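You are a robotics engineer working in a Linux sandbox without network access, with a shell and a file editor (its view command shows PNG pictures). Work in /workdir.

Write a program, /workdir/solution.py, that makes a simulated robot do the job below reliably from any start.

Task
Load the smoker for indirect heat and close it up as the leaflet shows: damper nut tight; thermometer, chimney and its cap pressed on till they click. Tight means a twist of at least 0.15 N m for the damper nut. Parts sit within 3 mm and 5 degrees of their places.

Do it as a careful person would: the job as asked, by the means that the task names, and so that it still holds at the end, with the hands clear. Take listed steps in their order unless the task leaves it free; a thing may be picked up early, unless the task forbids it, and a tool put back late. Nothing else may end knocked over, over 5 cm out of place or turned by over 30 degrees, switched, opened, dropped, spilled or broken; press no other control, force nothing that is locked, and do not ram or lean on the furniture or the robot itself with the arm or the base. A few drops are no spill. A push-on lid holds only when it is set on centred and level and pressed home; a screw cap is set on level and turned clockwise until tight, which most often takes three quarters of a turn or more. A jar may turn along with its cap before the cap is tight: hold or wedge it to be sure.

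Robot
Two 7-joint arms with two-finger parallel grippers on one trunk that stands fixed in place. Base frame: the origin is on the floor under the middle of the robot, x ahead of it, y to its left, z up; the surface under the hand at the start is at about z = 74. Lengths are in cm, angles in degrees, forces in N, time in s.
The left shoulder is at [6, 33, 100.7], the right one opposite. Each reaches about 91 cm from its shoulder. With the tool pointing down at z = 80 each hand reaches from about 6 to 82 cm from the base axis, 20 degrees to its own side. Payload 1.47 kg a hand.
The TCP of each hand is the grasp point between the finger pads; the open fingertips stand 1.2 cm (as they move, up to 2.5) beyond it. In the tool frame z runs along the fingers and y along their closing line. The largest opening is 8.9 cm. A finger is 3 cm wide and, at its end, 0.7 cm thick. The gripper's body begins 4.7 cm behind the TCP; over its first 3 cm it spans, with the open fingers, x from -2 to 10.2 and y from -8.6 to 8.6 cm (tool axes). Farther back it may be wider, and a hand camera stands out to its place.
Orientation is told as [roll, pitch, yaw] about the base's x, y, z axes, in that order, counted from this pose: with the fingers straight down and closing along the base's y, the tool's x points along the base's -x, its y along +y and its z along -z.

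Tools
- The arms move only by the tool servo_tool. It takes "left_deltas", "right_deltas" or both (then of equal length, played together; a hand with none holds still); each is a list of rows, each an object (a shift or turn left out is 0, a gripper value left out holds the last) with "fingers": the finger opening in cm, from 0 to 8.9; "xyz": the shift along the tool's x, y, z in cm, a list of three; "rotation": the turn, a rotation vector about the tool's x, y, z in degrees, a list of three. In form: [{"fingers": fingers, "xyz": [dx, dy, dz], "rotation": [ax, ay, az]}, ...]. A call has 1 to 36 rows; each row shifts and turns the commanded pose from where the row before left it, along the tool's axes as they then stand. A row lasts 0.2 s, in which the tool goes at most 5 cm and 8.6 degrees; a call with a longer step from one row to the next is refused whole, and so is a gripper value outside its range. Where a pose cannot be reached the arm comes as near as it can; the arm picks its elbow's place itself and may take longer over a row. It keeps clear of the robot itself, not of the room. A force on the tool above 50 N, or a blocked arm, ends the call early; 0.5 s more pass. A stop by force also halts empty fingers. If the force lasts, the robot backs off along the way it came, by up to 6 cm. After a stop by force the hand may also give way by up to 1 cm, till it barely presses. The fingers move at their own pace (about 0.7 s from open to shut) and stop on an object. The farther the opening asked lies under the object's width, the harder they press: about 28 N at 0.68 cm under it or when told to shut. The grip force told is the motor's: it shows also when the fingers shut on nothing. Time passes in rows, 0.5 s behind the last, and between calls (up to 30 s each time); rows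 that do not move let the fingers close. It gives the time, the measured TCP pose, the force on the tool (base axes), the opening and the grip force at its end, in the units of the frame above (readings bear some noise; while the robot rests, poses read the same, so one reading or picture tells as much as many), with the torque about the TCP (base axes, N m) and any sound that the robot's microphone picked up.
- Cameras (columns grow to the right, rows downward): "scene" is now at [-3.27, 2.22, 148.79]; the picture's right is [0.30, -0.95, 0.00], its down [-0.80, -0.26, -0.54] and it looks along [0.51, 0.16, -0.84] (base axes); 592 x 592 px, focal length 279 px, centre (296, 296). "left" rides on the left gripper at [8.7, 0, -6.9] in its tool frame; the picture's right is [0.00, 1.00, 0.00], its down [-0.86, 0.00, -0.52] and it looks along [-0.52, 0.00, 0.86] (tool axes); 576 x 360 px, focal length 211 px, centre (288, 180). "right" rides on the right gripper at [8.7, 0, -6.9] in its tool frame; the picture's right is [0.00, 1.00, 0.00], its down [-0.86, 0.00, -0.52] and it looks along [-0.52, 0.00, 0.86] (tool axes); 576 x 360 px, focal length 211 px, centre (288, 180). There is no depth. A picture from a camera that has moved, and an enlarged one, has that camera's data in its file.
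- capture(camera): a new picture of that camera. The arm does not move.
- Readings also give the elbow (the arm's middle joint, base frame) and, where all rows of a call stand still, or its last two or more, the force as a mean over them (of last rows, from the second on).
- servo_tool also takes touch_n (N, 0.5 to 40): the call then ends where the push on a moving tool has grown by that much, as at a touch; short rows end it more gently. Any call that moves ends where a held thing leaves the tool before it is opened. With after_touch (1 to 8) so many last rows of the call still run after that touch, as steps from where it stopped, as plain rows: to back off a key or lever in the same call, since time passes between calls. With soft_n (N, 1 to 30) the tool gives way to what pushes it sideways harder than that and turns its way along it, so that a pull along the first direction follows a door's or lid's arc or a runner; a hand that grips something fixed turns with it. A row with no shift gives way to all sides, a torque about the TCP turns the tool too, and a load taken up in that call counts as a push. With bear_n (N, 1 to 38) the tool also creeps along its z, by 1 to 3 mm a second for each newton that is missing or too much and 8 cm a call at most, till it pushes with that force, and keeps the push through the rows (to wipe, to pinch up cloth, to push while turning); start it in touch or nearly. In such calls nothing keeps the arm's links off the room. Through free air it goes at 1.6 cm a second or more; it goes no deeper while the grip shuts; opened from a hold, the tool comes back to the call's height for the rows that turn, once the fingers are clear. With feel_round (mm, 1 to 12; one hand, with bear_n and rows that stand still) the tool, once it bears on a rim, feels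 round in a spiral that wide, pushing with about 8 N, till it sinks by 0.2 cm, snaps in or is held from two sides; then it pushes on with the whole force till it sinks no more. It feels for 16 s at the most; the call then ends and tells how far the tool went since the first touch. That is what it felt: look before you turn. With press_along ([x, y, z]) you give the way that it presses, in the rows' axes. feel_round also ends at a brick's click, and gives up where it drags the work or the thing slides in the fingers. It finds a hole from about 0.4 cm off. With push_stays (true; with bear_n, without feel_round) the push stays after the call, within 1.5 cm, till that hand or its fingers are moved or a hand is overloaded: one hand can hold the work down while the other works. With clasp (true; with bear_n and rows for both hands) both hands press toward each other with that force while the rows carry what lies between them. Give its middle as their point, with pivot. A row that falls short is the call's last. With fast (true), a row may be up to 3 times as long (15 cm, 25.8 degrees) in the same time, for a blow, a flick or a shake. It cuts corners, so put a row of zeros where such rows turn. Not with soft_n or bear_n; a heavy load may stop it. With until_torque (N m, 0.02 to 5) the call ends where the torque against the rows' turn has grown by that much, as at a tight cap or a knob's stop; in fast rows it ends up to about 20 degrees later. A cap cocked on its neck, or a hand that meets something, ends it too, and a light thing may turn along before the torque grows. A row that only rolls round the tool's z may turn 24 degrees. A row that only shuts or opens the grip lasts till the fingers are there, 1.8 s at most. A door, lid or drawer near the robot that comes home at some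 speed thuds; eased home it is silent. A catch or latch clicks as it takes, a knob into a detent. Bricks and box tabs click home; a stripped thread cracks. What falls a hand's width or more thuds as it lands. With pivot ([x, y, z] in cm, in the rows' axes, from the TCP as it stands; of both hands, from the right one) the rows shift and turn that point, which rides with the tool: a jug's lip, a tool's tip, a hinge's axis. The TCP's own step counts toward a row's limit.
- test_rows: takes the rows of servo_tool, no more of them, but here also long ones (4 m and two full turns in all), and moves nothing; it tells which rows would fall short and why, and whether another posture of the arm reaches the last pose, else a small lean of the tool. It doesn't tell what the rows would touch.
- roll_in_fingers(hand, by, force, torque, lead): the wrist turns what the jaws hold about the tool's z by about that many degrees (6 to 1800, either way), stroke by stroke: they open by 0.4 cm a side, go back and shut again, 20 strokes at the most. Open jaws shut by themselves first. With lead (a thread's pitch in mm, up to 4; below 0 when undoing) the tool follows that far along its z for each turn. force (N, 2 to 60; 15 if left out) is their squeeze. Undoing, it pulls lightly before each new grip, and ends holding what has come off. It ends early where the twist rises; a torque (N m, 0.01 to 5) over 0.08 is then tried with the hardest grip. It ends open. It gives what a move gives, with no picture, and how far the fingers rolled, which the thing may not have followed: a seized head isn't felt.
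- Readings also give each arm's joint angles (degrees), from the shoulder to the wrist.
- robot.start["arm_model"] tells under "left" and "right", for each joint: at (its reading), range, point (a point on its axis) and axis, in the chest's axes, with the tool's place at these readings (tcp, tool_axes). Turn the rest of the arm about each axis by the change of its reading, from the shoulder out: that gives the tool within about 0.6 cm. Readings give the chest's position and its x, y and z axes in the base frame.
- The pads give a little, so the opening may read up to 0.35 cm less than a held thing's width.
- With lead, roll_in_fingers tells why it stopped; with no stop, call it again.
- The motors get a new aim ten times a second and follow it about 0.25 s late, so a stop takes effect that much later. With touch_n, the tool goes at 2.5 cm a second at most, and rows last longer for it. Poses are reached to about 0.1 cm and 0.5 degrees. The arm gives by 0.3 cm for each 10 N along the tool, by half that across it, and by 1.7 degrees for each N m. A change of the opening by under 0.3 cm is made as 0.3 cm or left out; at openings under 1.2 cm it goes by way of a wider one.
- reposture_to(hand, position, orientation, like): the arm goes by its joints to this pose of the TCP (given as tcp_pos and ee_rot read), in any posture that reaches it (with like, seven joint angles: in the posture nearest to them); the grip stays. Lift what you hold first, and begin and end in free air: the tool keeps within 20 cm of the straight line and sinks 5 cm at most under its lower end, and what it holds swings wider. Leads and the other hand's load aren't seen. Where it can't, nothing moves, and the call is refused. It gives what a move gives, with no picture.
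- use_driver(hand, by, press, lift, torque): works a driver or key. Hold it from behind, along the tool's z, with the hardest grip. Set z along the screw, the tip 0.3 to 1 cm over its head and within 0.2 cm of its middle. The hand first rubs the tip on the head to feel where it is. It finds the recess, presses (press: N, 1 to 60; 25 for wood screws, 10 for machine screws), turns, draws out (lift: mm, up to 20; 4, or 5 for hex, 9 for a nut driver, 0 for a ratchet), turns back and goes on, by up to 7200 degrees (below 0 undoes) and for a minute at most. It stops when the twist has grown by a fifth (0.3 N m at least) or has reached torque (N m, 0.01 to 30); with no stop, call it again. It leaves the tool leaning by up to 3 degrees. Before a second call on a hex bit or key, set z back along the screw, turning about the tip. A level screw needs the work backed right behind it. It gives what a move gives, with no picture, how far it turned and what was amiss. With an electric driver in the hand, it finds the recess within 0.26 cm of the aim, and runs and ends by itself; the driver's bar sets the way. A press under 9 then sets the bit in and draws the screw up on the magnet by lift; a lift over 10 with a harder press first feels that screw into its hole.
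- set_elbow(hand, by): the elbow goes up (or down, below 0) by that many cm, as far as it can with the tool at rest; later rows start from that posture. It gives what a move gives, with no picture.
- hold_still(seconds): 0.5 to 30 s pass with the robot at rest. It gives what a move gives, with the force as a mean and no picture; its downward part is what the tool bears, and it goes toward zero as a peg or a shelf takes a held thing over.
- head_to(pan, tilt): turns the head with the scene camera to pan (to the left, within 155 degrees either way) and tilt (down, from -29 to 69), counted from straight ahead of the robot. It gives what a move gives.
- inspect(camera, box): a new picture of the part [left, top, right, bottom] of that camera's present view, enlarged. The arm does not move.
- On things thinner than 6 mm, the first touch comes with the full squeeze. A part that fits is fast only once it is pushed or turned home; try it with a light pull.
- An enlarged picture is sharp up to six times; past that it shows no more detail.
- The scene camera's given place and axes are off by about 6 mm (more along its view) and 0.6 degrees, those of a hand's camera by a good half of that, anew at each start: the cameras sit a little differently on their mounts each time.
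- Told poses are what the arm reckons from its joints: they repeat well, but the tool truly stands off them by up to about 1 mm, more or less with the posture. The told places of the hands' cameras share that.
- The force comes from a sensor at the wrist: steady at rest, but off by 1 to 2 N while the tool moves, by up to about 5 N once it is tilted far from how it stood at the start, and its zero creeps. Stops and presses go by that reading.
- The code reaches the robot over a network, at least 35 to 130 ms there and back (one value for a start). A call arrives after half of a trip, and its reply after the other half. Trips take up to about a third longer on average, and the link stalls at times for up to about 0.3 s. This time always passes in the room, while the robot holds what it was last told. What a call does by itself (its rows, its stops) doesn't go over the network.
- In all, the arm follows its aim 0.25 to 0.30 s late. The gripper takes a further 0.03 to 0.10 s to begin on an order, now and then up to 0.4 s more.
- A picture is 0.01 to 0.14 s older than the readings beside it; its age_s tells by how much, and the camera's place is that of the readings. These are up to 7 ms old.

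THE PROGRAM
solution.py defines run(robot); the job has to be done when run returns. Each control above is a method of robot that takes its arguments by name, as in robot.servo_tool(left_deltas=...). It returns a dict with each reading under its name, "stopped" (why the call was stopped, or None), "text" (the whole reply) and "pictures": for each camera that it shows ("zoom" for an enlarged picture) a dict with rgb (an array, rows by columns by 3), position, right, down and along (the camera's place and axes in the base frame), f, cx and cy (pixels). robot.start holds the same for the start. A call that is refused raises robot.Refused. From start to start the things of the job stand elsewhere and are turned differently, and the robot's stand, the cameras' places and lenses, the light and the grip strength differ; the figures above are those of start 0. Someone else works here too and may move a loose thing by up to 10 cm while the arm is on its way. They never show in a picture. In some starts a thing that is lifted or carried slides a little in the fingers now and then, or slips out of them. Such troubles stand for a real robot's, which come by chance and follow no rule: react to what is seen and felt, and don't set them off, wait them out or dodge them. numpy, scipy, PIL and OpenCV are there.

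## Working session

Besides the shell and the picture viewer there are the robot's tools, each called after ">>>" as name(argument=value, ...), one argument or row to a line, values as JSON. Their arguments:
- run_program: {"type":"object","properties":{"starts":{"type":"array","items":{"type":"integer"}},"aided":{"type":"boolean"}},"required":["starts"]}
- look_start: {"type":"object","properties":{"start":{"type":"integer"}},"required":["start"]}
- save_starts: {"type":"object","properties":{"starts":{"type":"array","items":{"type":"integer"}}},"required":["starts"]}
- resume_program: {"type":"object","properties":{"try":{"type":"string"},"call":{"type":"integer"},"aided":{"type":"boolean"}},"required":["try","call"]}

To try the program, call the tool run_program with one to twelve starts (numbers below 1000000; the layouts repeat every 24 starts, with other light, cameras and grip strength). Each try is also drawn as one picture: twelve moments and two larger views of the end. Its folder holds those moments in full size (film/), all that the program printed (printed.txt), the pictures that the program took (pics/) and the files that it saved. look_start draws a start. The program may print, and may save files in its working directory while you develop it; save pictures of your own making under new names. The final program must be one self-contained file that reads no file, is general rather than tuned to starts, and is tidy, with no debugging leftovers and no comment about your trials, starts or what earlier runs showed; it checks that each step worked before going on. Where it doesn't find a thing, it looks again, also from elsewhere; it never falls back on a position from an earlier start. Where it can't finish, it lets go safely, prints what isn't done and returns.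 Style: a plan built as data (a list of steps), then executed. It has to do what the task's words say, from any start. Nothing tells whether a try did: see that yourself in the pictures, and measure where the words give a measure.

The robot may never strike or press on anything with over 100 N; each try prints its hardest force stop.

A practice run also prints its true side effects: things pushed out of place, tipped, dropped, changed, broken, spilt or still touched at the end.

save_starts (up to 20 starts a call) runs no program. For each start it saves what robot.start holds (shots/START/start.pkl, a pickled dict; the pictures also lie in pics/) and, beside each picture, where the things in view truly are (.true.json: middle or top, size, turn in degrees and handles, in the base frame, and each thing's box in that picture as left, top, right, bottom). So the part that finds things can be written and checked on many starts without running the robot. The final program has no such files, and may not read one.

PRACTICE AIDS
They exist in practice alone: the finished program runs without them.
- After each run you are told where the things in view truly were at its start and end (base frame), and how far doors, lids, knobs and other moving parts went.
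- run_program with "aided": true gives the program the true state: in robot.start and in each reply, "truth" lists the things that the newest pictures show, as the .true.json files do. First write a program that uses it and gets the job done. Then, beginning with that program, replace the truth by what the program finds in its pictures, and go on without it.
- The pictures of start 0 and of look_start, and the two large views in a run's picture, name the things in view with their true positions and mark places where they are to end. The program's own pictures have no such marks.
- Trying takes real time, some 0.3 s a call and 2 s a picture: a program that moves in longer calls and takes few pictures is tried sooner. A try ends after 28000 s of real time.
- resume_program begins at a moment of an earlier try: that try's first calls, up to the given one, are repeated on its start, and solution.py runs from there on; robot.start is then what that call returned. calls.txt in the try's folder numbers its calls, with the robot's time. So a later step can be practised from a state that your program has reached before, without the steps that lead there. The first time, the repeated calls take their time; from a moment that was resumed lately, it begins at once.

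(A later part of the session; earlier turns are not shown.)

```bash
cd /workdir; cat src/00_head.py src/10_geometry.py src/20_models.py
```

```text
"""Load the smoker for indirect heat and close it up as its leaflet shows.

The hand cameras survey the bench, and models of the parts are fitted to the edges in their
pictures. PLAN, at the end of this file, lists the steps. Each step looks at its part again, picks
a grip that suits both ends of the way, sets the part in under force control and checks the result.
Lengths are in cm, angles in degrees and forces in N; a pose is a 4 x 4 matrix.
"""
from dataclasses import dataclass, field
from functools import cached_property, lru_cache
from itertools import product
from typing import Callable, NamedTuple

import cv2
import numpy as np
from scipy.linalg import block_diag
from scipy.ndimage import gaussian_filter1d, maximum_filter1d
from scipy.spatial import ConvexHull
from scipy.spatial.transform import Rotation

TABLE = 74.0
HANDS = {"left": 1, "right": -1}
BOTH = (1, -1)


class Setback(Exception):
    """An attempt went wrong in a way that a fresh look and another attempt may mend."""
# ---------------------------------------------------------------------------------------- geometry

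def frame(x=0.0, y=0.0, z=0.0, yaw=0.0):
    c, s = np.cos(np.radians(yaw)), np.sin(np.radians(yaw))
    return np.array([[c, -s, 0, x], [s, c, 0, y], [0, 0, 1, z], [0, 0, 0, 1.0]])


def turn(x=0.0, y=0.0, z=0.0):
    """The pose turned by a rotation vector."""
    pose = np.eye(4)
    pose[:3, :3] = cv2.Rodrigues(np.radians([x, y, z]))[0]
    return pose


def twist(motion):
    """The pose of a shift and a rotation vector; the inverse of motion_of."""
    return frame(*motion[:3]) @ turn(*motion[3:])


def motion_of(pose):
    return np.r_[pose[:3, 3], Rotation.from_matrix(pose[:3, :3]).as_rotvec(degrees=True)]


def inverse(pose):
    return np.linalg.inv(pose)


def apply(pose, points):
    return np.asarray(points) @ pose[:3, :3].T + pose[:3, 3]


def raised(pose, by):
    return frame(z=by) @ pose


def length(vectors):
    return np.linalg.norm(vectors, axis=-1)


def unit(vectors):
    return vectors / (length(vectors)[..., None] + 1e-12)


def angle_between(a, b):
    return np.degrees(np.arccos(np.clip(np.sum(unit(a) * unit(b), axis=-1), -1, 1)))


def yaw_of(pose):
    return np.degrees(np.arctan2(pose[..., 1, 0] - pose[..., 0, 1], pose[..., 0, 0] + pose[..., 1, 1]))


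def tilt_of(pose):
    return np.degrees(np.arccos(np.clip(pose[..., 2, 2], -1, 1)))


def gap(a, b):
    """The distance and the angle between two poses."""
    motion = motion_of(inverse(a) @ b)
    return length(motion[:3]), length(motion[3:])


def between(a, b, share):
    motion = motion_of(inverse(a) @ b)
    return a @ twist(share * motion)


def spread_out(poses, points):
    """The points as they stand at each of the poses, as arrays of x, y and z."""
    return np.moveaxis(poses[:, :3, :3].astype(np.float32) @ points.T.astype(np.float32)
                       + poses[:, :3, 3:].astype(np.float32), 1, 0)


def block(x0, x1, y0, y1, z0, z1):
    return np.array(list(product((x0, x1), (y0, y1), (z0, z1))), float)


def circle(radius, z, x=0.0, y=0.0, sides=32):
    a = np.arange(sides) * 2 * np.pi / sides
    return np.c_[x + radius * np.cos(a), y + radius * np.sin(a), np.full(sides, z)]


def cylinder(radius, z0, z1, x=0.0, y=0.0, sides=32):
    return np.vstack([circle(radius, z, x, y, sides) for z in (z0, z1)])


def oblong(half_x, half_y, z, radius=0.0):
    """A level rectangle with rounded corners, as a closed line."""
    arc = np.linspace(0, 90, 7) if radius else np.array([45.0])
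    a = np.radians(np.concatenate([arc + 90 * k for k in range(4)]))
    sx, sy = np.repeat([1, -1, -1, 1], len(arc)), np.repeat([1, 1, -1, -1], len(arc))
    return np.c_[sx * (half_x - radius) + radius * np.cos(a),
                 sy * (half_y - radius) + radius * np.sin(a), np.full(len(a), z)]


def rod(start, end, radius):
    axis = unit(np.subtract(end, start, dtype=float))
    across = unit(np.cross(axis, (0, 0, 1) if abs(axis[2]) < 0.9 else (1, 0, 0)))
    ring = circle(radius, 0, sides=12) @ np.array([across, np.cross(axis, across), axis])
    return np.vstack([ring + start, ring + end])


def walls(section):
    """Four mitred walls round a rectangle, from the (half x, half y, z) corners of their section."""
    return [np.array([[x * (s if end else t), y * (t if end else s), z] for x, y, z in section for t in BOTH])
            for s in BOTH for end in (True, False)]


def lump(half_x, half_y, half_z, round_up, round_about):
    """A superellipsoid that stands on z = 0."""
    def power(t, e):
        return np.sign(t) * np.abs(t) ** e
    u, v = np.meshgrid(np.radians(np.arange(0, 360, 15)), np.radians(np.arange(-80, 81, 20)))
    girth = power(np.cos(v), round_up)
    return np.stack([half_x * girth * power(np.cos(u), round_about), half_y * girth * power(np.sin(u), round_about),
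                     half_z * (1 + power(np.sin(v), round_up))], axis=-1).reshape(-1, 3)


def skin(solid, spacing):
    """Points all over the surface of a convex solid."""
    points = []
    for a, b, c in solid[ConvexHull(solid).simplices]:
        n = int(max(length(b - a), length(c - a), length(c - b)) / spacing * 1.5) + 1
        i, j = np.triu_indices(n + 1)
        points.append(a + np.outer(i / n, b - a) + np.outer((j - i) / n, c - a))
    points = np.vstack([solid] + points)
    return points[np.unique(np.round(points / spacing), axis=0, return_index=True)[1]]


class Shape:
    """Convex solids, with closed lines (marks) on their level faces where holes and dials show."""

    CREASE = np.cos(np.radians(38))

    def __init__(self, solids, marks=(), spacing=0.3):
        self.solids = solids
        self.corners = np.vstack(solids)
        self.middle = (self.corners.min(0) + self.corners.max(0)) / 2
        self.radius = length(self.corners - self.middle).max()
        self.balls = np.array([[*s.mean(0), length(s - s.mean(0)).max()] for s in solids])
        self.planes, edges = [], []
        for solid in solids:
            hull = ConvexHull(solid)
            faces = hull.equations
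            self.planes.append(faces[np.unique(faces.round(4), axis=0, return_index=True)[1]])
            for i, corner in product(range(len(faces)), range(3)):
                j = hull.neighbors[i, corner]
                if j > i and faces[i, :3] @ faces[j, :3] < 0.99995:
                    edges.append((*solid[np.delete(hull.simplices[i], corner)], faces[i, :3], faces[j, :3]))
        for mark in marks:
            facing = (0, 0, 1.0 if mark[0, 2] > 0 else -1.0)
            edges += [(a, b, facing, facing) for a, b in zip(mark, np.roll(mark, 1, axis=0))]
        a, b, face_a, face_b = np.array(edges).transpose(1, 0, 2)
        counts = np.maximum(np.round(length(b - a) / spacing), 1).astype(int)
        edge = np.repeat(np.arange(len(a)), counts)
        share = np.concatenate([(np.arange(n) + 0.5) / n for n in counts])[:, None]
        self.points = a[edge] * (1 - share) + b[edge] * share
        self.along, self.span = unit(b - a)[edge], (length(b - a) / counts)[edge]
        self.face_a, self.face_b = face_a[edge], face_b[edge]
        bend = np.sum(self.face_a * self.face_b, axis=1)
        self.sharp = (bend < self.CREASE) | (bend == 1)

    def hides(self, points, eye):
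        """Which of the points this shape hides from the eye."""
        hidden = np.zeros(len(points), bool)
        rays, to_balls = eye - points, self.balls[None, :, :3] - points[:, None]
        share = np.clip(np.einsum("psk,pk->ps", to_balls, rays) / np.sum(rays ** 2, axis=1)[:, None], 0, 1)
        near = length(to_balls - share[..., None] * rays[:, None]) < self.balls[:, 3]
        for planes, close in zip(self.planes, near.T):
            index = np.flatnonzero(close & ~hidden)
            if len(index):
                a = points[index] @ planes[:, :3].T + planes[:, 3] + 0.02
                b = planes[:, :3] @ eye + planes[:, 3] + 0.02
                crossing = a / (a - b + 1e-12)
                enter = np.where(a > 0, np.where(b >= 0, 9, crossing), 0).max(1)
                leave = np.where((a <= 0) & (b > 0), crossing, 1).min(1)
                hidden[index] = enter < leave
        return hidden

    def outline(self, eye):
        """The edge points that show from the eye, their directions and the length each stands for."""
        rays = eye - self.points
        front_a, front_b = np.sum(rays * self.face_a, axis=1) > 0, np.sum(rays * self.face_b, axis=1) > 0
        index = np.flatnonzero((front_a != front_b) | (self.sharp & front_a & front_b))
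        index = index[~self.hides(self.points[index], eye)]
        grazing = unit(np.cross(self.face_a[index] + self.face_b[index], rays[index]))
        along = np.where(self.sharp[index, None], self.along[index], grazing)
        seen_length = np.abs(np.sum(self.along[index] * np.cross(unit(np.cross(rays[index], along)),
                                                                  unit(rays[index])), axis=1))
        return self.points[index], along, self.span[index] * seen_length

    @cached_property
    def hull(self):
        return self.corners[ConvexHull(self.corners).vertices]

    @cached_property
    def hull_planes(self):
        return ConvexHull(self.hull).equations

    @cached_property
    def surface(self):
        return np.vstack([skin(solid, max(0.4, self.radius / 12)) for solid in self.solids])
# ------------------------------------------------------------------------------------------ models

DOWN = np.diag([-1.0, 1, -1, 1])     # the tool with its fingers down, closing along y


class Hold(NamedTuple):
    """A family of grips on a part: the pads close on one of the points, along its y unless spun."""
    points: tuple                 # best first
    width: float
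    squeeze: float                # the opening asked lies this far under the width
    depths: tuple                 # how far the fingertips pass the point, best first
    pitches: tuple = (0,)         # turns of the tool about the closing line
    rolls: tuple = (0,)           # turns of the tool about its x
    spins: tuple = (0,)           # turns of the grip about the part's z
    slant: float = 0.0            # how the faces that are gripped lean about the tool's x
    cost: float = 0.0


@dataclass(eq=False)
class Kind:
    name: str
    shape: Shape
    tone: tuple = None            # log brightness, log red/green and log blue/green against the bench
    fold: int = 1                 # how often it looks the same in one turn about z; 0 if it is round
    flips: tuple = (np.eye(4),)   # other turns that leave it the same
    rests: tuple = (np.eye(4),)   # how it may lie on a level surface, upright first
    mistakes: tuple = (np.eye(4),)    # poses that a first search may take for its own
    details: Shape = None         # the features that tell those apart
    hollow: Shape = None          # what stands in the gripper's way, where that is less than the shape
    holds: tuple = ()
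    may_drop: float = 0.0         # how far over its place it may be let go if the fingers find no room

    @cached_property
    def symmetries(self):
        turns = self.fold or 24
        return np.array([flip @ frame(yaw=360 * k / turns) for flip in self.flips for k in range(turns)])

    @property
    def small(self):
        return self.shape.radius < 4


def lying(shape, tilt, about="y"):
    """The pose of a shape that is tilted and rests on z = 0, with its middle over the origin."""
    pose = turn(**{about: tilt}) @ frame(*-shape.middle)
    return raised(pose, -apply(pose, shape.corners)[:, 2].min())


def upside_down(height, about="y"):
    return frame(z=height) @ turn(**{about: 180})


def vent_holes(x, z):
    return [circle(0.55, z, x + dx, dy, 16) for dx, dy in ((1.6, 0), (-1.6, 0), (0, 1.6), (0, -1.6))]


def firebox_shape():
    lip = walls([(14.05, 9.55, 11.1), (14.05, 9.55, 12.3), (13.85, 9.35, 12.3), (13.65, 9.15, 11.9), (13.65, 9.15, 11.1)])
    body = walls([(13.5 - t, 9 - t, z) for t in (0, 0.3) for z in (2.5, 11.5)])
    rails = [block(-13.2, 13.2, 8.1 * s, 8.7 * s, 9.5, 9.8) for s in BOTH]
    guides = [np.array([[x * t, y * s, z] for y in (7.4, 8.7)
                        for x, z in ((0.2, 3), (0.6, 3), (0.6, 9.3), (0.4, 9.3), (0.2, 8.6))]) for s in BOTH for t in BOTH]
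    floor, ring = block(-13.2, 13.2, -8.7, 8.7, 2.5, 3), cylinder(2.42, 6.1, 6.6, 16.3)
    return Shape(lip + body + rails + guides + [floor, ring], [circle(2.1, 6.6, 16.3)], spacing=0.4)


def lid_shape():
    body = np.vstack([oblong(13.5, 9, 0), oblong(13.5, 9, 1.2), oblong(12.35, 7.85, 6.2)])
    stud, socket = cylinder(0.3, 6.2, 8.3, -7.5, 0, 16), cylinder(0.9, 6.2, 8.2, 6.6, -4.2)
    collar = np.vstack([cylinder(1.6, 6.2, 7.35, 8.8, 4), circle(1.46, 7.5, 8.8, 4)])
    handle = block(-0.9, 0.9, -5, 5, 8.8, 10.4)
    marks = vent_holes(-7.5, 6.2) + [circle(0.28, 8.2, 6.6, -4.2, 12), circle(1.35, 7.5, 8.8, 4)]
    return Shape([body, stud, socket, collar, handle], marks)


def basket_shape():
    rim = walls([(5.4 - t, 7.75 - t, z) for t in (0, 0.3) for z in (0, 2.2)])
    dividers = [block(-0.11, 0.11, -7.45, 7.45, 0, 1.6)] + [block(-5.1, 5.1, y - 0.11, y + 0.11, 0, 1.6) for y in (2.5, -2.5)]
    return Shape(rim + dividers + [block(-5.3, 5.3, -7.6, 7.6, 0, 0.3), block(-0.1, 0.1, -1.6, 1.6, 1, 6)])


def stick_shape():
    return Shape([np.vstack([block(-1.2, 1.2, -4.5, 4.5, 0.15, 2.25), block(-1.05, 1.05, -4.5, 4.5, 0, 2.4)])])


def grate_shape():
    bars = [rod((1.41 * k, -8.3, 0.31), (1.41 * k, 8.3, 0.31), 0.16) for k in range(-9, 10)]
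    sides = [rod((-13, 8.36 * s, 0.2), (13, 8.36 * s, 0.2), 0.19) for s in BOTH]
    handle = [rod((0, -2.4, 3.57), (0, 2.4, 3.57), 0.22)] + [rod((0, 3 * s, 0.3), (0, 3 * s, 3), 0.22) for s in BOTH]
    return Shape(bars + sides + handle, spacing=0.8)


def cap_shape():
    hat = np.vstack([cylinder(2.4, 1.95, 2.76), circle(0.48, 3.6)])
    return Shape([cylinder(1.55, 0, 0.96), cylinder(1.96, 0.96, 1.17), cylinder(1.24, 1.17, 1.95), hat])


def steps(first, last, step):
    return tuple(sorted(np.arange(first, last + step / 2, step), key=abs))


PIPE_LENGTH = 5.3
SHAPES = {
    "board": Shape([block(-12.2, 12.2, -2.75, 2.75, 0, 0.8), cylinder(0.9, 0.8, 3, 3),
                    *(cylinder(0.24, 0.8, 1.8, x, sides=12) for x in (-2.9, -9.25))]),
    "briquette": Shape([lump(2.12, 2.12, 1.4, 0.69, 0.47)]),
    "meat": Shape([lump(2.85, 6, 2, 0.58, 0.63)]),
    "baffle": Shape([block(-0.12, 0.12, -8, 8, 0, 6.4), block(-1.3, 1.3, -4.7, 4.7, 0, 0.3)]),
    "pan": Shape([np.vstack([oblong(5.4, 7.75, 4.2, 1.2), oblong(4.9, 7.3, 0, 1)])], [oblong(5.28, 7.63, 4.2, 1.1)]),
    "grate": grate_shape(),
    "cup": Shape([cylinder(1.96, 0, 4.5), cylinder(2.35, 2.24, 2.66)], [circle(1.8, 4.5)]),
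    "damper": Shape([cylinder(2.64, 0, 0.8, sides=12)], vent_holes(0, 0.8) + [circle(0.37, 0.8, sides=12)]),
    "nut": Shape([cylinder(0.75, 0, 0.55), cylinder(1.3, 0.55, 1.6)], [circle(0.3, 1.6, sides=12)]),
    "thermometer": Shape([cylinder(0.22, 0, 2.05, sides=12), cylinder(1.95, 2.05, 2.9), cylinder(2.15, 2.9, 3.1)],
                         [circle(1.89, 3.1)]),
    "pipe": Shape([cylinder(1.95, 0, PIPE_LENGTH)], [circle(1.65, 0), circle(1.65, PIPE_LENGTH)]),
    "cap": cap_shape(),
}
HALF_TURN = (frame(), frame(yaw=180))
LEANS, ANY_PITCH = steps(-30, 30, 10), steps(-165, 180, 15)

# The bench, with its origin in the middle of its top: the shelf and leaflet over it, and what stands round it.
OVERHANG = [block(21.9, 32.8, -22.4, 22.4, 15.5, 16.9),
            np.vstack([block(22.7, 32.8, -21, 21, 17, 17), block(32, 32.8, -21, 21, 47, 47)])]
BENCH_EDGES = walls([(32.8 + t, 49 + t, 0) for t in (-0.3, 0.6)])
SURROUNDINGS = Kind("surroundings", Shape([
    block(32.8, 60, -120, 120, 0, 90), block(-18, 12, 55.5, 80, 0, 6.5), block(13, 33, 66, 120, 0, 32),
    block(-33, 13, 77, 120, 0, 16), block(10, 24, -120, -55, 0, 20)], spacing=50))
PILLARS = Kind("pillars of the arms", Shape([cylinder(8, 0, 110, 6, 33 * s, 12) for s in BOTH], spacing=50))

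BENCH = Kind("bench", Shape([block(-32.8, 32.8, -49, 49, -3, 0), *OVERHANG], spacing=1.0))
BOARD = Kind("fittings board", SHAPES["board"], (0, 0.25, -0.3), mistakes=HALF_TURN,
             details=Shape([cylinder(0.9, 0.8, 3, 3)]))
FIREBOX = Kind("firebox", firebox_shape(), (-1.2, 0, 0.05), mistakes=HALF_TURN,
               details=Shape([cylinder(2.42, 6.1, 6.6, 16.3)], [circle(2.1, 6.6, 16.3)]))
BASKET = Kind("charcoal basket", basket_shape(), (0.2, 0, 0.06), fold=2,
              holds=[Hold([(0, 0, 5)], 0.27, 1, (1.5, 1, 0.6), LEANS, spins=(90,))])
BRIQUETTE = Kind("briquette", SHAPES["briquette"], (-1.0, 0, 0.06), fold=4, may_drop=1.6,
                 holds=[Hold([(0, 0, 1.4)], 4.28, 0.45, (0.3, 0, -0.3, -0.6), LEANS, steps(-16, 16, 8))])
STICK = Kind("hickory stick", stick_shape(), (-0.05, 0.21, -0.29), fold=2, may_drop=0.5,
             holds=[Hold([(0, y, 1.2) for y in steps(-3, 3, 1)], 2.4, 1, (0.8, 0.4, 0), LEANS, spins=(90,))])
PAN = Kind("drip pan", SHAPES["pan"], (0.4, 0, 0.08), fold=2,
           hollow=Shape(walls([(5.4, 7.75, 4.2), (5.28, 7.63, 4.2), (4.9, 7.3, 0), (4.78, 7.18, 0)])),
           holds=[Hold([(5.22 * s, 0, 3.2)], 0.27, 1, (1.3, 0.8, 0.4), LEANS, spins=(90,), slant=-5 * s) for s in BOTH])
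BAFFLE = Kind("heat baffle", SHAPES["baffle"], (-0.1, 0, 0.04), fold=2,
              holds=[Hold([(0, y, 5.4) for y in steps(-4, 4, 2)], 0.27, 1, (1.2, 0.8, 0.4), LEANS, spins=(90,))])
GRATE = Kind("cooking grate", SHAPES["grate"], (-0.1, 0, 0.02), fold=2,
             mistakes=[frame(1.41 * k) for k in range(-2, 3)], details=Shape(SHAPES["grate"].solids[-3:]),
             holds=[Hold([(0, 0, 3.57)], 0.5, 1, (1.4, 1), LEANS, spins=(90,))])
MEAT = Kind("brisket", SHAPES["meat"], (-0.63, 0.55, -0.03), fold=2, may_drop=0.3,
            holds=[Hold([(0, 0, 2)], 5.72, 0.3, (1.4, 1, 0.6), LEANS, spins=(90,))])
LID = Kind("lid", lid_shape(), (-0.75, 0.62, 0.03), mistakes=HALF_TURN,
           holds=[Hold([(0, 0, 9.6)], 1.8, 2, (1.5, 1), LEANS, spins=(90, 270))])
CUP = Kind("grease cup", SHAPES["cup"], (-0.6, 0, 0.03), fold=0,
           holds=[Hold([(0, 0, 3.9)], 3.92, 0.45, (1, 0.7, 0.4, 0), ANY_PITCH)])
DAMPER = Kind("vent damper", SHAPES["damper"], (-0.2, 0, 0.04), fold=4,
              holds=[Hold([(0, 0, 0.4)], 5.1, 0.6, (0.25, 0.1, 0, -0.15), steps(-40, 40, 10), spins=(15, 45, 75))])
NUT = Kind("damper nut", SHAPES["nut"], (-0.45, 0.2, -0.75), fold=0, rests=(frame(), lying(SHAPES["nut"], 50)),
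           holds=[Hold([(0, 0, 1.1)], 2.58, 0.6, (0.65, 0.4, 0.2), ANY_PITCH)])
THERMOMETER = Kind("thermometer", SHAPES["thermometer"], (0.15, 0, 0.03), fold=0,
                   rests=(frame(), lying(SHAPES["thermometer"], 49)),
                   holds=[Hold([(0, 0, 2.7)], 4.3, 1, (0.9, 0.6, 0.3), ANY_PITCH)])
PIPE = Kind("chimney pipe", SHAPES["pipe"], (-0.25, 0, 0.05), fold=0, flips=(frame(), upside_down(PIPE_LENGTH)),
            rests=(frame(), lying(SHAPES["pipe"], 90)),
            holds=[Hold([(0, 0, 3.6), (0, 0, 2.7)], 3.9, 1, (1.2, 0.6, 0.2), ANY_PITCH)])
CAP = Kind("chimney cap", SHAPES["cap"], (-0.86, 0, 0.03), fold=0, rests=(frame(), lying(SHAPES["cap"], 66)),
           holds=[Hold([(0, 0, 2.35)], 4.75, 1, (1, 0.7, 0.4), ANY_PITCH)])


@dataclass(eq=False)
class Thing:
    kind: Kind
    pose: np.ndarray
    support: float = 0.0          # how well its edges showed when it was last fitted
    base: "Thing" = None          # what it has been put in or on

    @property
    def middle(self):
        return apply(self.pose, self.kind.shape.middle)


# The gripper, in the tool frame.

def fingertip(opening):
    """How far the fingertips stand beyond the TCP."""
    return np.sqrt(5.5 ** 2 - (opening / 2 - 0.86) ** 2) - 2.96


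def finger_solids(opening):
    tip, half = fingertip(opening), opening / 2
    swing = np.arcsin((half - 0.9) / 5.5) + np.radians(23)
    knuckle = np.array([3.5 + 5.1 * np.sin(swing), -9.1 + 5.1 * np.cos(swing)])
    disc = circle(0.62, 0, sides=8)[:, :2]
    pad = [(half + y, tip - z) for y, z in ((0, 0), (0.7, 0), (1.4, 1.2), (1.4, 3.9), (0, 4.3))]
    links = [*pad[3:], (half + 2.5, tip - 5), *(disc + (half + 2.6, tip - 6.1)), *(disc + knuckle), (3.5, -9.1)]
    return [np.array([[x * width, y * side, z] for y, z in section for x in BOTH])
            for section, width in ((pad, 1.5), (links, 1.3)) for side in BOTH]


def finger_edges(opening):
    """Points on the outline of the fingers as the hand camera sees it, and the directions there."""
    tip, half = fingertip(opening), opening / 2
    lines = np.array([((-1, half, tip - 0.2), (1, half, tip - 0.2)), ((-1.37, half, tip - 0.4), (-1.37, half, tip - 3.6)),
                      ((1.36, half + 0.25, tip), (1.36, half + 0.5, tip)),
                      ((1.5, half + 0.78, tip - 0.3), (1.5, half + 0.78, tip - 1.1))])
    start, end = np.concatenate([lines, lines * (1, -1, 1)]).transpose(1, 0, 2)
    return np.linspace(start, end, 8).reshape(-1, 3), np.tile(unit(end - start), (8, 1))


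@lru_cache
def finger_points(opening):
    """Points on the fingers, and coarser ones on the rest of the hand."""
    solids = finger_solids(opening)
    return (np.vstack([skin(solid, 0.3) for solid in solids[:2]]),
            np.vstack([skin(solid, 1.0) for solid in solids[2:]] + [HAND_POINTS]))


PALM = np.vstack([block(-2.4, 2.4, -4.2, 4.2, -4.4, -4.4), block(-3.7, 3.7, -5.2, 5.2, -7, -7)])
HAND_SOLIDS = [PALM, block(-3.7, 3.7, -5.2, 5.2, -15.4, -7), block(-5.7, -3.3, -1.8, 1.8, -11.7, -8),
               np.vstack([block(7.4, 10.9, -1.5, 1.5, -9.8, -7.4), block(8.8, 9.9, -1.5, 1.5, -6.4, -6.4),
                          block(3, 3, -1.5, 1.5, -14, -9)]),
               cylinder(4.7, -30, -15.4, sides=16)]
HAND_POINTS = np.vstack([skin(solid, spacing) for solid, spacing in zip(HAND_SOLIDS, (1, 2, 1.2, 1, 3.5))])
CAMERA_MOUNT = np.array([[0, -0.8557, -0.5174, 8.67], [1, 0, 0, 0], [0, -0.5174, 0.8557, -6.9], [0, 0, 0, 1]])
```

```bash
cd /workdir; cat src/30_vision.py
```

```text
# ------------------------------------------------------------------------------------------ vision

class Camera:
    """A hand camera. Its offset from the told place is learnt from the pictures."""

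    def __init__(self, shift=(0, 0, 0)):
        self.shift = shift            # how far its told place lies from the one that the tool's reading gives
        self.offset = np.zeros(6)
        self.certainty = np.diag(np.power([0.2, 0.2, 0.4, 0.35, 0.35, 0.35], -2))

    def learn_from_fingers(self, views):
        """Places the camera by the outline of the open fingers."""
        for reach in (0.8, 0.5, 0.3, 0.15, 0.1):
            rows, misses, weights = [], [], []
            for view in views:
                points, along = finger_edges(view.opening)
                points = apply(view.tool, points)
                scan = Scan(view, points, along @ view.tool[:3, :3].T, reach)
                miss, strength = scan.nearest()
                rows.append(view.mount_rows(points, scan.sight))
                misses.append(miss)
                weights.append(strength * 140 / len(views))
            step, normal = solve(*map(np.concatenate, (rows, misses, weights)), 0.4 * reach, self.certainty, self.offset)
            self.offset = self.offset + step
        self.certainty = normal


def solve(rows, misses, weights, widths, prior, moved):
    """A least-squares step that ignores misses far beyond their widths, and its normal matrix."""
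    step = np.zeros(len(prior))
    for _ in range(6):
        trusted = rows.T * weights / (1 + ((misses + rows @ step) / widths) ** 2) ** 2
        normal = trusted @ rows + prior
        step = -np.linalg.solve(normal, trusted @ misses + prior @ moved)
    return step, normal


class View:
    """One picture of a hand camera, with the pose of the tool that carried it."""

    def __init__(self, picture, camera, opening):
        axes = Rotation.from_matrix(np.array([picture[k] for k in ("right", "down", "along")]).T)
        self.told = frame(*np.subtract(picture["position"], camera.shift))
        self.told[:3, :3] = axes.as_matrix()
        self.camera, self.opening, self.tool = camera, opening, self.told @ inverse(CAMERA_MOUNT)
        self.focal, self.centre = picture["f"], np.array([picture["cx"], picture["cy"]]) - 0.5
        self.image = np.sqrt(picture["rgb"].astype(np.float32)) * 16
        self.size = np.array(self.image.shape[1::-1])
        self.blind = self.cover([apply(self.tool, solid) for solid in finger_solids(opening) + [PALM]], 0.1)

    @property
    def pose(self):
        return self.told @ twist(self.camera.offset)

    @property
    def eye(self):
        return self.pose[:3, 3]

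    def project(self, points):
        local = apply(inverse(self.pose), points)
        depth = np.maximum(local[..., 2], 0.3)
        return self.focal * local[..., :2] / depth[..., None] + self.centre, depth

    def cover(self, solids, margin):
        """A mask of the pixels that convex solids take up."""
        mask = np.zeros(self.size[::-1], np.uint8)
        for solid in solids:
            pixels, depth = self.project(solid)
            if depth.max() > 1:
                rim = cv2.convexHull(np.clip(pixels, -2e4, 2e4).round().astype(np.int32))
                cv2.fillConvexPoly(mask, rim, 1)
                cv2.polylines(mask, [rim], True, 1, int(2 * margin * self.focal / np.median(depth)) + 1)
        return mask

    def shows(self, points, blind=None):
        """Which points lie in the picture and clear of the gripper."""
        pixels, depth = self.project(points)
        inside = np.all((pixels > 3) & (pixels < self.size - 4), axis=-1) & (depth > 2)
        u, v = np.where(inside[..., None], pixels, 0).round().astype(int).T
        return inside & ((self.blind if blind is None else blind)[v, u] == 0)

    def sample(self, pixels):
        pixels = pixels.astype(np.float32)
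        return cv2.remap(self.image, pixels[..., 0], pixels[..., 1], cv2.INTER_LINEAR, borderMode=cv2.BORDER_REPLICATE)

    @cached_property
    def white(self):
        """The colour of the bench top: the commonest of the pale colours at the height of the table."""
        spots = np.array(list(product(np.arange(24, 86, 1.5), np.arange(-35, 60, 1.5), [TABLE])))
        spots = spots[self.shows(spots)]
        if len(spots) < 20:
            return np.full(3, 190, np.float32)
        tones = np.log(self.sample(self.project(spots)[0][None])[0] + 1)
        pale = tones[(np.ptp(tones, axis=1) < 0.2) & (tones[:, 1] > np.percentile(tones[:, 1], 80) - 0.25)]
        return np.exp(np.median(pale if len(pale) > 5 else tones, axis=0))

    def tones(self, colours):
        """Log brightness, log red/green and log blue/green of colours against the bench top."""
        level = 2 * np.log((colours + 8) / (self.white + 8))
        return np.stack([level[..., 1], level[..., 0] - level[..., 1], level[..., 2] - level[..., 1]], axis=-1)

    @cached_property
    def grain(self):
        """The size of gradient that is no more than noise."""
        return float(np.median(np.abs(cv2.Sobel(self.image[..., 1], cv2.CV_32F, 1, 0)))) / 8

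    def mount_rows(self, points, sight):
        """How the points' distances from their planes of sight change with the camera's offset."""
        axes = self.pose[:3, :3]
        return -np.c_[sight @ axes, np.radians(np.cross(points - self.eye, sight)) @ axes]


class Scan:
    """What a view shows across model edges, up to reach to either side of them."""

    def __init__(self, view, points, along, reach):
        self.sight = unit(np.cross(points - view.eye, along))
        pixels, depth = view.project(points)
        tangent = unit(view.project(points + 0.01 * along)[0] - pixels)
        normal = np.c_[-tangent[:, 1], tangent[:, 0]]
        per_cm = np.sum((view.project(points + 0.01 * self.sight)[0] - pixels) * normal, axis=1) / 0.01
        pixel = np.median(depth) / view.focal
        scale = max(1.0, 0.03 / pixel)
        self.blur = np.hypot(0.6 * pixel, 0.04)
        self.pitch = 0.5 * scale / per_cm                  # cm along the normal of the plane of sight per sample
        self.span = max(2 * reach / pixel / scale, 3)
        self.steps = np.arange(-int(self.span) - 9, int(self.span) + 10)
        grid = pixels[:, None, None] + scale * (0.5 * self.steps[:, None, None] * normal[:, None, None]
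                                                + np.arange(-2, 3)[:, None] * tangent[:, None, None])
        strips = view.sample(grid.reshape(len(points), -1, 2)).reshape(len(points), -1, 5, 3)
        self.slope = slope = 2 * length(gaussian_filter1d(strips.mean(2), 1.8, axis=1, order=1))
        drift = length(strips[:, :, 3:].mean(2) - strips[:, :, :2].mean(2)) / 3
        crisp = np.maximum(slope - np.minimum(np.roll(slope, 6, 1), np.roll(slope, -6, 1)), 0) ** 2
        peak = (slope > np.roll(slope, 1, 1)) & (slope >= np.roll(slope, -1, 1)) & (np.abs(self.steps) <= self.span)
        self.strength = peak * crisp / (crisp + (1 + 1.5 * view.grain) ** 2 + 2 * drift ** 2)

    def nearest(self):
        """How far each point lies from the likeliest edge across it, and how clear that edge is."""
        merit = self.strength * self.slope ** 0.2 * np.exp(-1.4 * (self.steps / self.span) ** 2)
        rows, best = np.arange(len(merit)), np.clip(merit.argmax(1), 1, len(self.steps) - 2)
        before, top, after = (self.slope[rows, best + k] for k in (-1, 0, 1))
        between = 0.5 * np.clip((before - after) / (before - 2 * top + after - 1e-9), -1, 1)
        return -(self.steps[best] + between) * self.pitch, self.strength[rows, best]

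    def votes(self, shifts, width):
        """How clear an edge each point would lie on after each of the shifts (one column for each)."""
        sigma = max(width, self.blur) / np.median(np.abs(self.pitch))
        spread = self.strength.copy()
        for k in range(1, int(2 * sigma) + 2):
            fall = np.exp(-0.5 * (k / sigma) ** 2)
            spread = np.maximum(spread, fall * np.maximum(np.roll(self.strength, k, 1), np.roll(self.strength, -k, 1)))
        index = np.clip(np.rint(shifts / self.pitch[:, None]).astype(int) - self.steps[0], 0, len(self.steps) - 1)
        return np.take_along_axis(spread, index, axis=1)


def hidden_by(things, points, eye):
    hidden = np.zeros(len(points), bool)
    for thing in things:
        rays, to_middle = eye - points, thing.middle - points
        share = np.clip(np.sum(rays * to_middle, axis=1) / np.sum(rays ** 2, axis=1), 0, 1)
        index = np.flatnonzero((length(to_middle - share[:, None] * rays) < thing.kind.shape.radius) & ~hidden)
        if len(index):
            into = inverse(thing.pose)
            hidden[index] = thing.kind.shape.hides(apply(into, points[index]), apply(into, eye))
    return hidden


def visible_edges(thing, views, others, most=400):
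    """For each view that shows the thing: edge points in its own frame, their directions and lengths."""
    edges, others = {}, [other for other in others if other is not thing]
    for view in views:
        if view.shows(apply(thing.pose, thing.kind.shape.surface)).any():
            points, along, span = thing.kind.shape.outline(apply(inverse(thing.pose), view.eye))
            index = np.flatnonzero(view.shows(apply(thing.pose, points)))
            stride = len(index) // most + 1
            index = index[::stride]
            index = index[~hidden_by(others, apply(thing.pose, points[index]), view.eye)]
            if len(index) > 5:
                edges[view] = points[index], along[index], span[index] * stride
    return edges


ON_TABLE = (2, 2, 0.001, 0.01, 0.01, 20)
ANY_WAY = (1, 1, 1, 15, 15, 20)
DICE = np.random.default_rng(0).uniform(-1, 1, (700, 6)) * np.r_[0, np.ones(699)][:, None]


def scans_of(thing, edges, reach, axes):
    """For each view: its scan of the thing's edges, their lengths, and how a motion shifts each across itself."""
    for view, (points, along, span) in edges.items():
        points = apply(thing.pose, points)
        scan = Scan(view, points, along @ thing.pose[:3, :3].T, reach)
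        yield view, scan, span, np.c_[scan.sight @ axes, np.radians(np.cross(points - thing.middle, scan.sight)) @ axes]


def nudge(thing, motion, axes):
    pivot = frame(*thing.middle)
    thing.pose = pivot @ twist(np.r_[axes @ motion[:3], axes @ motion[3:]]) @ inverse(pivot) @ thing.pose


def vote(thing, edges, spread, reach, axes):
    """The motion, up to reach, that puts most of the thing's edges on edges in the views."""
    scans = list(scans_of(thing, edges, 1.5 * reach, axes))
    scope = np.minimum(1.5 * np.array(spread), np.repeat([reach, np.degrees(reach / thing.kind.shape.radius)], 3))
    motions = DICE * scope
    for width in (reach / 5, 0):
        tally = sum((span / scan.blur) @ scan.votes(rows @ motions.T, width) for _, scan, span, rows in scans)
        ranked = motions[np.argsort(-tally * (1 - 0.01 * np.sum(np.square(motions / spread), axis=1)))]
        motions = np.resize(ranked[:10], DICE.shape) + 0.22 * DICE * scope
    return ranked[0]


def fit(things, views, others=(), spread=ON_TABLE, reach=0.7, axes=np.eye(3), calibrate=False, most=400):
    """Moves the things, by up to about reach, till their edges lie on those in the views.

    spread tells how far each may be off, along and about the given axes. With calibrate the
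    cameras' offsets are improved too.
    """
    cameras = list(dict.fromkeys(view.camera for view in views)) if calibrate else []
    prior = block_diag(*[np.diag(np.power(spread, -2.0))] * len(things), *(camera.certainty for camera in cameras))
    moved = np.zeros((len(things) + len(cameras), 6))
    for i, thing in enumerate(things):
        edges = visible_edges(thing, views, others, min(most, 120))
        if edges and not calibrate:
            moved[i] = vote(thing, edges, spread, reach, axes)
            nudge(thing, moved[i], axes)
    edges = [visible_edges(thing, views, others, most) for thing in things]
    for reach in (0.4, 0.3, 0.2, 0.12, 0.08) if calibrate else (0.2, 0.12, 0.08):
        terms = []
        for i, thing in enumerate(things):
            for view, scan, span, own in scans_of(thing, edges[i], reach, axes):
                miss, strength = scan.nearest()
                rows = np.zeros((len(miss), *moved.shape))
                rows[:, i] = own
                if calibrate:
                    points = apply(thing.pose, edges[i][view][0])
                    rows[:, len(things) + cameras.index(view.camera)] = view.mount_rows(points, scan.sight)
                terms.append((rows.reshape(len(miss), -1), miss, strength * span / scan.blur ** 2 / np.sqrt(1 + span.sum() / 10),
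                              np.full(len(miss), max(0.35 * reach, 1.3 * scan.blur))))
        if not terms:
            break
        step, normal = solve(*map(np.concatenate, zip(*terms)), prior, moved.ravel())
        moved += step.reshape(-1, 6)
        for thing, motion in zip(things, step.reshape(-1, 6)):
            nudge(thing, motion, axes)
        for camera, motion in zip(cameras, step.reshape(-1, 6)[len(things):]):
            camera.offset = camera.offset + motion
    for thing, seen in zip(things, edges):
        thing.support = support_of(thing, seen)
    for k, camera in enumerate(cameras, len(things)):
        own = slice(6 * k, 6 * k + 6)
        camera.certainty = inverse(inverse(normal)[own, own] + np.diag(np.repeat([0.01, 0.03], 3) ** 2))


def support_of(thing, edges):
    """The share of the thing's visible edges that the views bear out. A glimpse of it counts for little."""
    found = seen = most = 0.0
    for _, scan, span, _ in scans_of(thing, edges, 0.15, np.eye(3)):
        miss, strength = scan.nearest()
        found += np.sum(span * strength * np.exp(-0.5 * (miss / (1.5 * scan.blur)) ** 2)) / scan.blur
        seen += span.sum() / scan.blur
        most = max(most, span.sum())
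    return found / (seen + 1e-9) * min(1.0, most / (2.5 * thing.kind.shape.radius))


def tone_of(thing, views, others=()):
    """The median tone of a thing's upper side in the views."""
    points = apply(thing.pose, thing.kind.shape.middle + 0.8 * (top_points(thing.kind, thing.pose) - thing.kind.shape.middle))
    tones = [np.zeros((0, 3))]
    for view in views:
        shown = points[view.shows(points)]
        shown = shown[~hidden_by([t for t in others if t is not thing], shown, view.eye)]
        if len(shown):
            tones.append(view.tones(view.sample(view.project(shown)[0][None])[0]))
    tones = np.vstack(tones)
    return np.median(tones, axis=0) if len(tones) else np.zeros(3)


def top_points(kind, pose):
    """Points of the surface that show from above, in the kind's own frame."""
    points = kind.shape.surface
    points = points[~kind.shape.hides(points, apply(inverse(pose), pose[:3, 3] + (0, 0, 500)))]
    return points[::len(points) // 60 + 1]


def tone_match(kind, tones):
    if kind.tone is None:
        return np.ones(np.shape(tones)[:-1], np.float32)
    return 1 / (1 + 0.25 * np.sum(np.square((tones - np.float32(kind.tone)) / np.float32([0.5, 0.12, 0.15])), axis=-1))


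class Sweep:
    """The views laid over each other on level planes, where a part's outline shows at its own height."""

    CELL, STEP, TURNS = 0.3, 0.5, 8

    def __init__(self, views, low, high, masked=()):
        self.low = np.array(low, float)
        self.size = tuple(((np.array(high) - low) / self.CELL).astype(int))
        self.views = [(v, 1 - (v.blind | v.cover(masked, 0.2))) for v in views]
        self.levels = {}

    def level(self, z):
        """Edge strength by direction, and tone, on the plane nearest to z."""
        key = round((z - TABLE) / self.STEP)
        if key not in self.levels:
            self.levels[key] = self.merge(TABLE + key * self.STEP)
        return self.levels[key]

    def merge(self, z):
        cells = np.array([[0, self.CELL, self.low[0]], [self.CELL, 0, self.low[1]], [0, 0, z], [0, 0, 1]])
        x, y = np.meshgrid(*(low + self.CELL * np.arange(n, dtype=np.float32) for low, n in zip(self.low, self.size)),
                           indexing="ij")
        total, weights = np.zeros((*self.size, 5), np.float32), np.zeros(self.size, np.float32)
        for view, free in self.views:
            lens = np.array([[view.focal, 0, view.centre[0]], [0, view.focal, view.centre[1]], [0, 0, 1]])
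            warp = lens @ inverse(view.pose)[:3] @ cells
            eye = view.eye
            blurred = cv2.GaussianBlur(view.image, None, max(0.4, 0.4 * self.CELL * view.focal / (eye[2] - z)))
            flat = cv2.warpPerspective(blurred, warp, self.size[::-1], flags=cv2.WARP_INVERSE_MAP | cv2.INTER_LINEAR)
            valid = cv2.warpPerspective(free, warp, self.size[::-1], flags=cv2.WARP_INVERSE_MAP | cv2.INTER_NEAREST)
            ahead = (x - eye[0]) * view.pose[0, 2] + (y - eye[1]) * view.pose[1, 2] + (z - eye[2]) * view.pose[2, 2] > 2
            steep = (eye[2] - z) ** 2 / ((x - eye[0]) ** 2 + (y - eye[1]) ** 2 + (eye[2] - z) ** 2)
            weight = (cv2.erode(valid, None) * ahead * steep ** 2).astype(np.float32)
            dx, dy = cv2.Sobel(flat, cv2.CV_32F, 0, 1) / 8, cv2.Sobel(flat, cv2.CV_32F, 1, 0) / 8
            xx, yy, xy = (cv2.transform(p, np.ones((1, 3))) for p in (dx * dx, dy * dy, dx * dy))
            energy = xx + yy + 15
            total += weight[..., None] * np.dstack([(xx - yy) / energy, 2 * xy / energy, view.tones(flat)])
            weights += weight
        cos, sin = (cv2.GaussianBlur(total[..., k] / (weights + 0.1), None, 0.7) for k in (0, 1))
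        doubled = 2 * np.pi * np.arange(self.TURNS) / self.TURNS
        return ([np.float32(np.cos(a)) * cos + np.float32(np.sin(a)) * sin for a in doubled],
                total[..., 2:] / (weights[..., None] + 1e-6))

    def gather(self, total, plane, point):
        """Adds what the plane holds at an offset from each cell."""
        shifts = np.round(point[:2] / self.CELL).astype(int)
        if np.all(np.abs(shifts) < self.size):
            to = tuple(slice(max(-s, 0), n - max(s, 0)) for s, n in zip(shifts, self.size))
            source = tuple(slice(max(s, 0), n - max(-s, 0)) for s, n in zip(shifts, self.size))
            total[to] += plane[source]

    def candidates(self, kind, rest, count, yaws=None):
        """The likeliest poses of a kind that lies in a rest pose (which holds its height), with their scores."""
        shape = kind.shape
        points, along, span = shape.outline(apply(inverse(rest), apply(rest, shape.middle) + (0, 0, 300)))
        points, along = apply(rest, points), along @ rest[:3, :3].T
        span = span * (np.abs(along[:, 2]) < 0.8)
        chosen = np.searchsorted(np.cumsum(span), (np.arange(90) + 0.5) / 90 * span.sum())
        points, along = points[chosen], along[chosen]
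        tops = apply(rest, shape.middle + 0.7 * (top_points(kind, rest)[::4] - shape.middle))
        height = np.percentile(points[:, 2], 70)
        likeness = tone_match(kind, self.level(height)[1])
        if yaws is None:
            arc = 360 if rest[2, 2] < 0.99 else 360 / kind.fold if kind.fold else 0
            yaws = np.linspace(0, arc, int(arc / min(15, 40 / shape.radius)) + 1, endpoint=False)
        best, best_yaw = np.full(self.size, -1, np.float32), np.zeros(self.size, np.float32)
        for yaw in yaws:
            edges, tones = np.zeros(self.size, np.float32), np.zeros(self.size, np.float32)
            directions = np.arctan2(along[:, 1], along[:, 0]) + np.radians(yaw + 90)
            for point, direction in zip(apply(frame(yaw=yaw), points), directions):
                self.gather(edges, self.level(point[2])[0][round(direction / np.pi * self.TURNS) % self.TURNS], point)
            for point in apply(frame(yaw=yaw), tops):
                self.gather(tones, likeness, point)
            score = (edges / len(points) + 0.05) * tones / len(tops)
            best_yaw[score > best] = yaw
            np.maximum(best, score, out=best)
        peaks = np.argwhere(best == cv2.dilate(best, np.ones((9, 9), np.uint8)))
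        peaks = peaks[np.argsort(-best[tuple(peaks.T)])[:count]]
        return [(best[i, j], frame(*(self.low + self.CELL * np.array([i, j])), 0, best_yaw[i, j]) @ rest) for i, j in peaks]


def overlap(a, b):
    """The larger share of one thing that lies within the other's hull."""
    if length(a.middle - b.middle) > a.kind.shape.radius + b.kind.shape.radius:
        return 0.0
    shares = []
    for one, other in ((a, b), (b, a)):
        points, planes = one.kind.shape.surface, other.kind.shape.hull_planes
        points = apply(inverse(other.pose) @ one.pose, points[::len(points) // 150 + 1])
        shares.append(np.mean((points @ planes[:, :3].T + planes[:, 3]).max(1) < -0.1))
    return max(shares)


def best_views(views, point, count):
    """The views that show a point from nearest and steepest."""
    def worth(view):
        ray = view.eye - point
        return view.shows(point + block(-2, 2, -2, 2, 0, 0)).mean() * view.focal * ray[2] / (ray @ ray)
    return sorted(views, key=worth, reverse=True)[:count]


def search(kinds, views, known, low, high, floors, least):
    """Finds things of the listed kinds between the corners low and high, if their merit reaches least.

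    floors lists the level surfaces that they may lie on, as (the thing it belongs to, height).
    """
    solid = [t for t in known if all(t is not owner for owner, _ in floors) and t.kind is not BENCH]
    masked = [apply(t.pose, t.kind.shape.hull) for t in solid]
    masked += [apply(t.pose, part) for t in known if t.kind is BENCH
               for part in OVERHANG + BENCH_EDGES + SURROUNDINGS.shape.solids[1:]]
    sweep, options = Sweep(views, low, high, masked), []
    for kind in dict.fromkeys(kinds):
        guesses = [(score, Thing(kind, pose)) for (owner, height), rest in product(floors, kind.rests)
                   for score, pose in sweep.candidates(kind, raised(rest, height), 20)
                   if lies_over(apply(pose, kind.shape.middle), owner)]
        guesses = [thing for _, thing in sorted(guesses, key=lambda guess: -guess[0])
                   if all(overlap(thing, other) < 0.15 for other in solid)]
        for guess in guesses[:kinds.count(kind) + (2 if kind.shape.radius > 6 else 7)]:
            near = best_views(views, guess.middle, 5)
            options += [weigh(Thing(kind, guess.pose @ mistake), near, known) for mistake in kind.mistakes]
            if any(owner.kind is BOARD and lies_over(guess.middle, owner) for owner, _ in floors):
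                options.append(weigh(guess, near, known, ANY_WAY))
    found, missing = [], list(kinds)
    for merit, thing in sorted(options, key=lambda option: -option[0]):
        if merit > least and thing.kind in missing and all(overlap(thing, other) < 0.15 for other in found + solid):
            found.append(thing)
            missing.remove(thing.kind)
    return found


def weigh(thing, views, known, spread=ON_TABLE):
    """Fits a guess, and returns its merit with it."""
    fit([thing], views, known, spread)
    merit = thing.support * tone_match(thing.kind, tone_of(thing, views, known)) ** 0.5
    if thing.kind.details:
        details = Thing(Kind("details", thing.kind.details), thing.pose)
        merit *= 0.7 + 0.6 * support_of(details, visible_edges(details, views, [*known, thing]))
    return merit * (1 if spread is ON_TABLE else 0.9), thing


def lies_over(point, owner):
    shape = owner.kind.shape
    beyond = np.abs(apply(inverse(owner.pose), point) - shape.middle) - np.ptp(shape.corners, axis=0) / 2
    return np.all(beyond[:2] < ((0, 10) if owner.kind is BENCH else 2))


def straighten(thing):
    """Turns a round thing about its own axis so that its y lies level, as grips on a lying part need it."""
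    if thing.kind.fold == 0 and np.hypot(*thing.pose[2, :2]) > 0.05:
        thing.pose = thing.pose @ frame(yaw=np.degrees(np.arctan2(thing.pose[2, 1], thing.pose[2, 0])))


def pose_freely(thing, views, known, heights):
    """Fits a small thing that may lie any way, trying many tilts; a rest on one of the heights is preferred."""
    kind, options = thing.kind, []
    for tilt in (0, 25, 50, 75, 100, 130, 180):
        for heading in np.arange(0, 360, 45 if 0 < tilt < 180 else 360):
            lean = frame(yaw=heading) @ turn(y=tilt) @ frame(yaw=yaw_of(thing.pose) - heading)
            guess = Thing(kind, frame(*thing.middle) @ lean @ frame(*-kind.shape.middle))
            fit([guess], views, known, ANY_WAY, 0.8, most=80)
            options.append(guess)
    options = sorted(options, key=lambda guess: -guess.support)[:4]
    for guess in options:
        fit([guess], views, known, ANY_WAY, 0.3)
    best = max(options, key=lambda guess: guess.support)
    thing.pose, thing.support = best.pose, 0.93 * best.support
    for guess, flip, rest, height in product(options[:2], kind.flips, kind.rests, heights):
        pose = guess.pose @ flip
        if abs(tilt_of(pose) - tilt_of(rest)) < 12:
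            heading = np.degrees(np.arctan2(pose[1, 2], pose[0, 2])) if tilt_of(rest) else yaw_of(pose)
            resting = Thing(kind, frame(*guess.middle[:2], height, heading) @ rest)
            if abs(resting.middle[2] - guess.middle[2]) < 0.5:
                fit([resting], views, known, ON_TABLE, 0.3)
                if resting.support > thing.support:
                    thing.pose, thing.support = resting.pose, resting.support
    straighten(thing)
```

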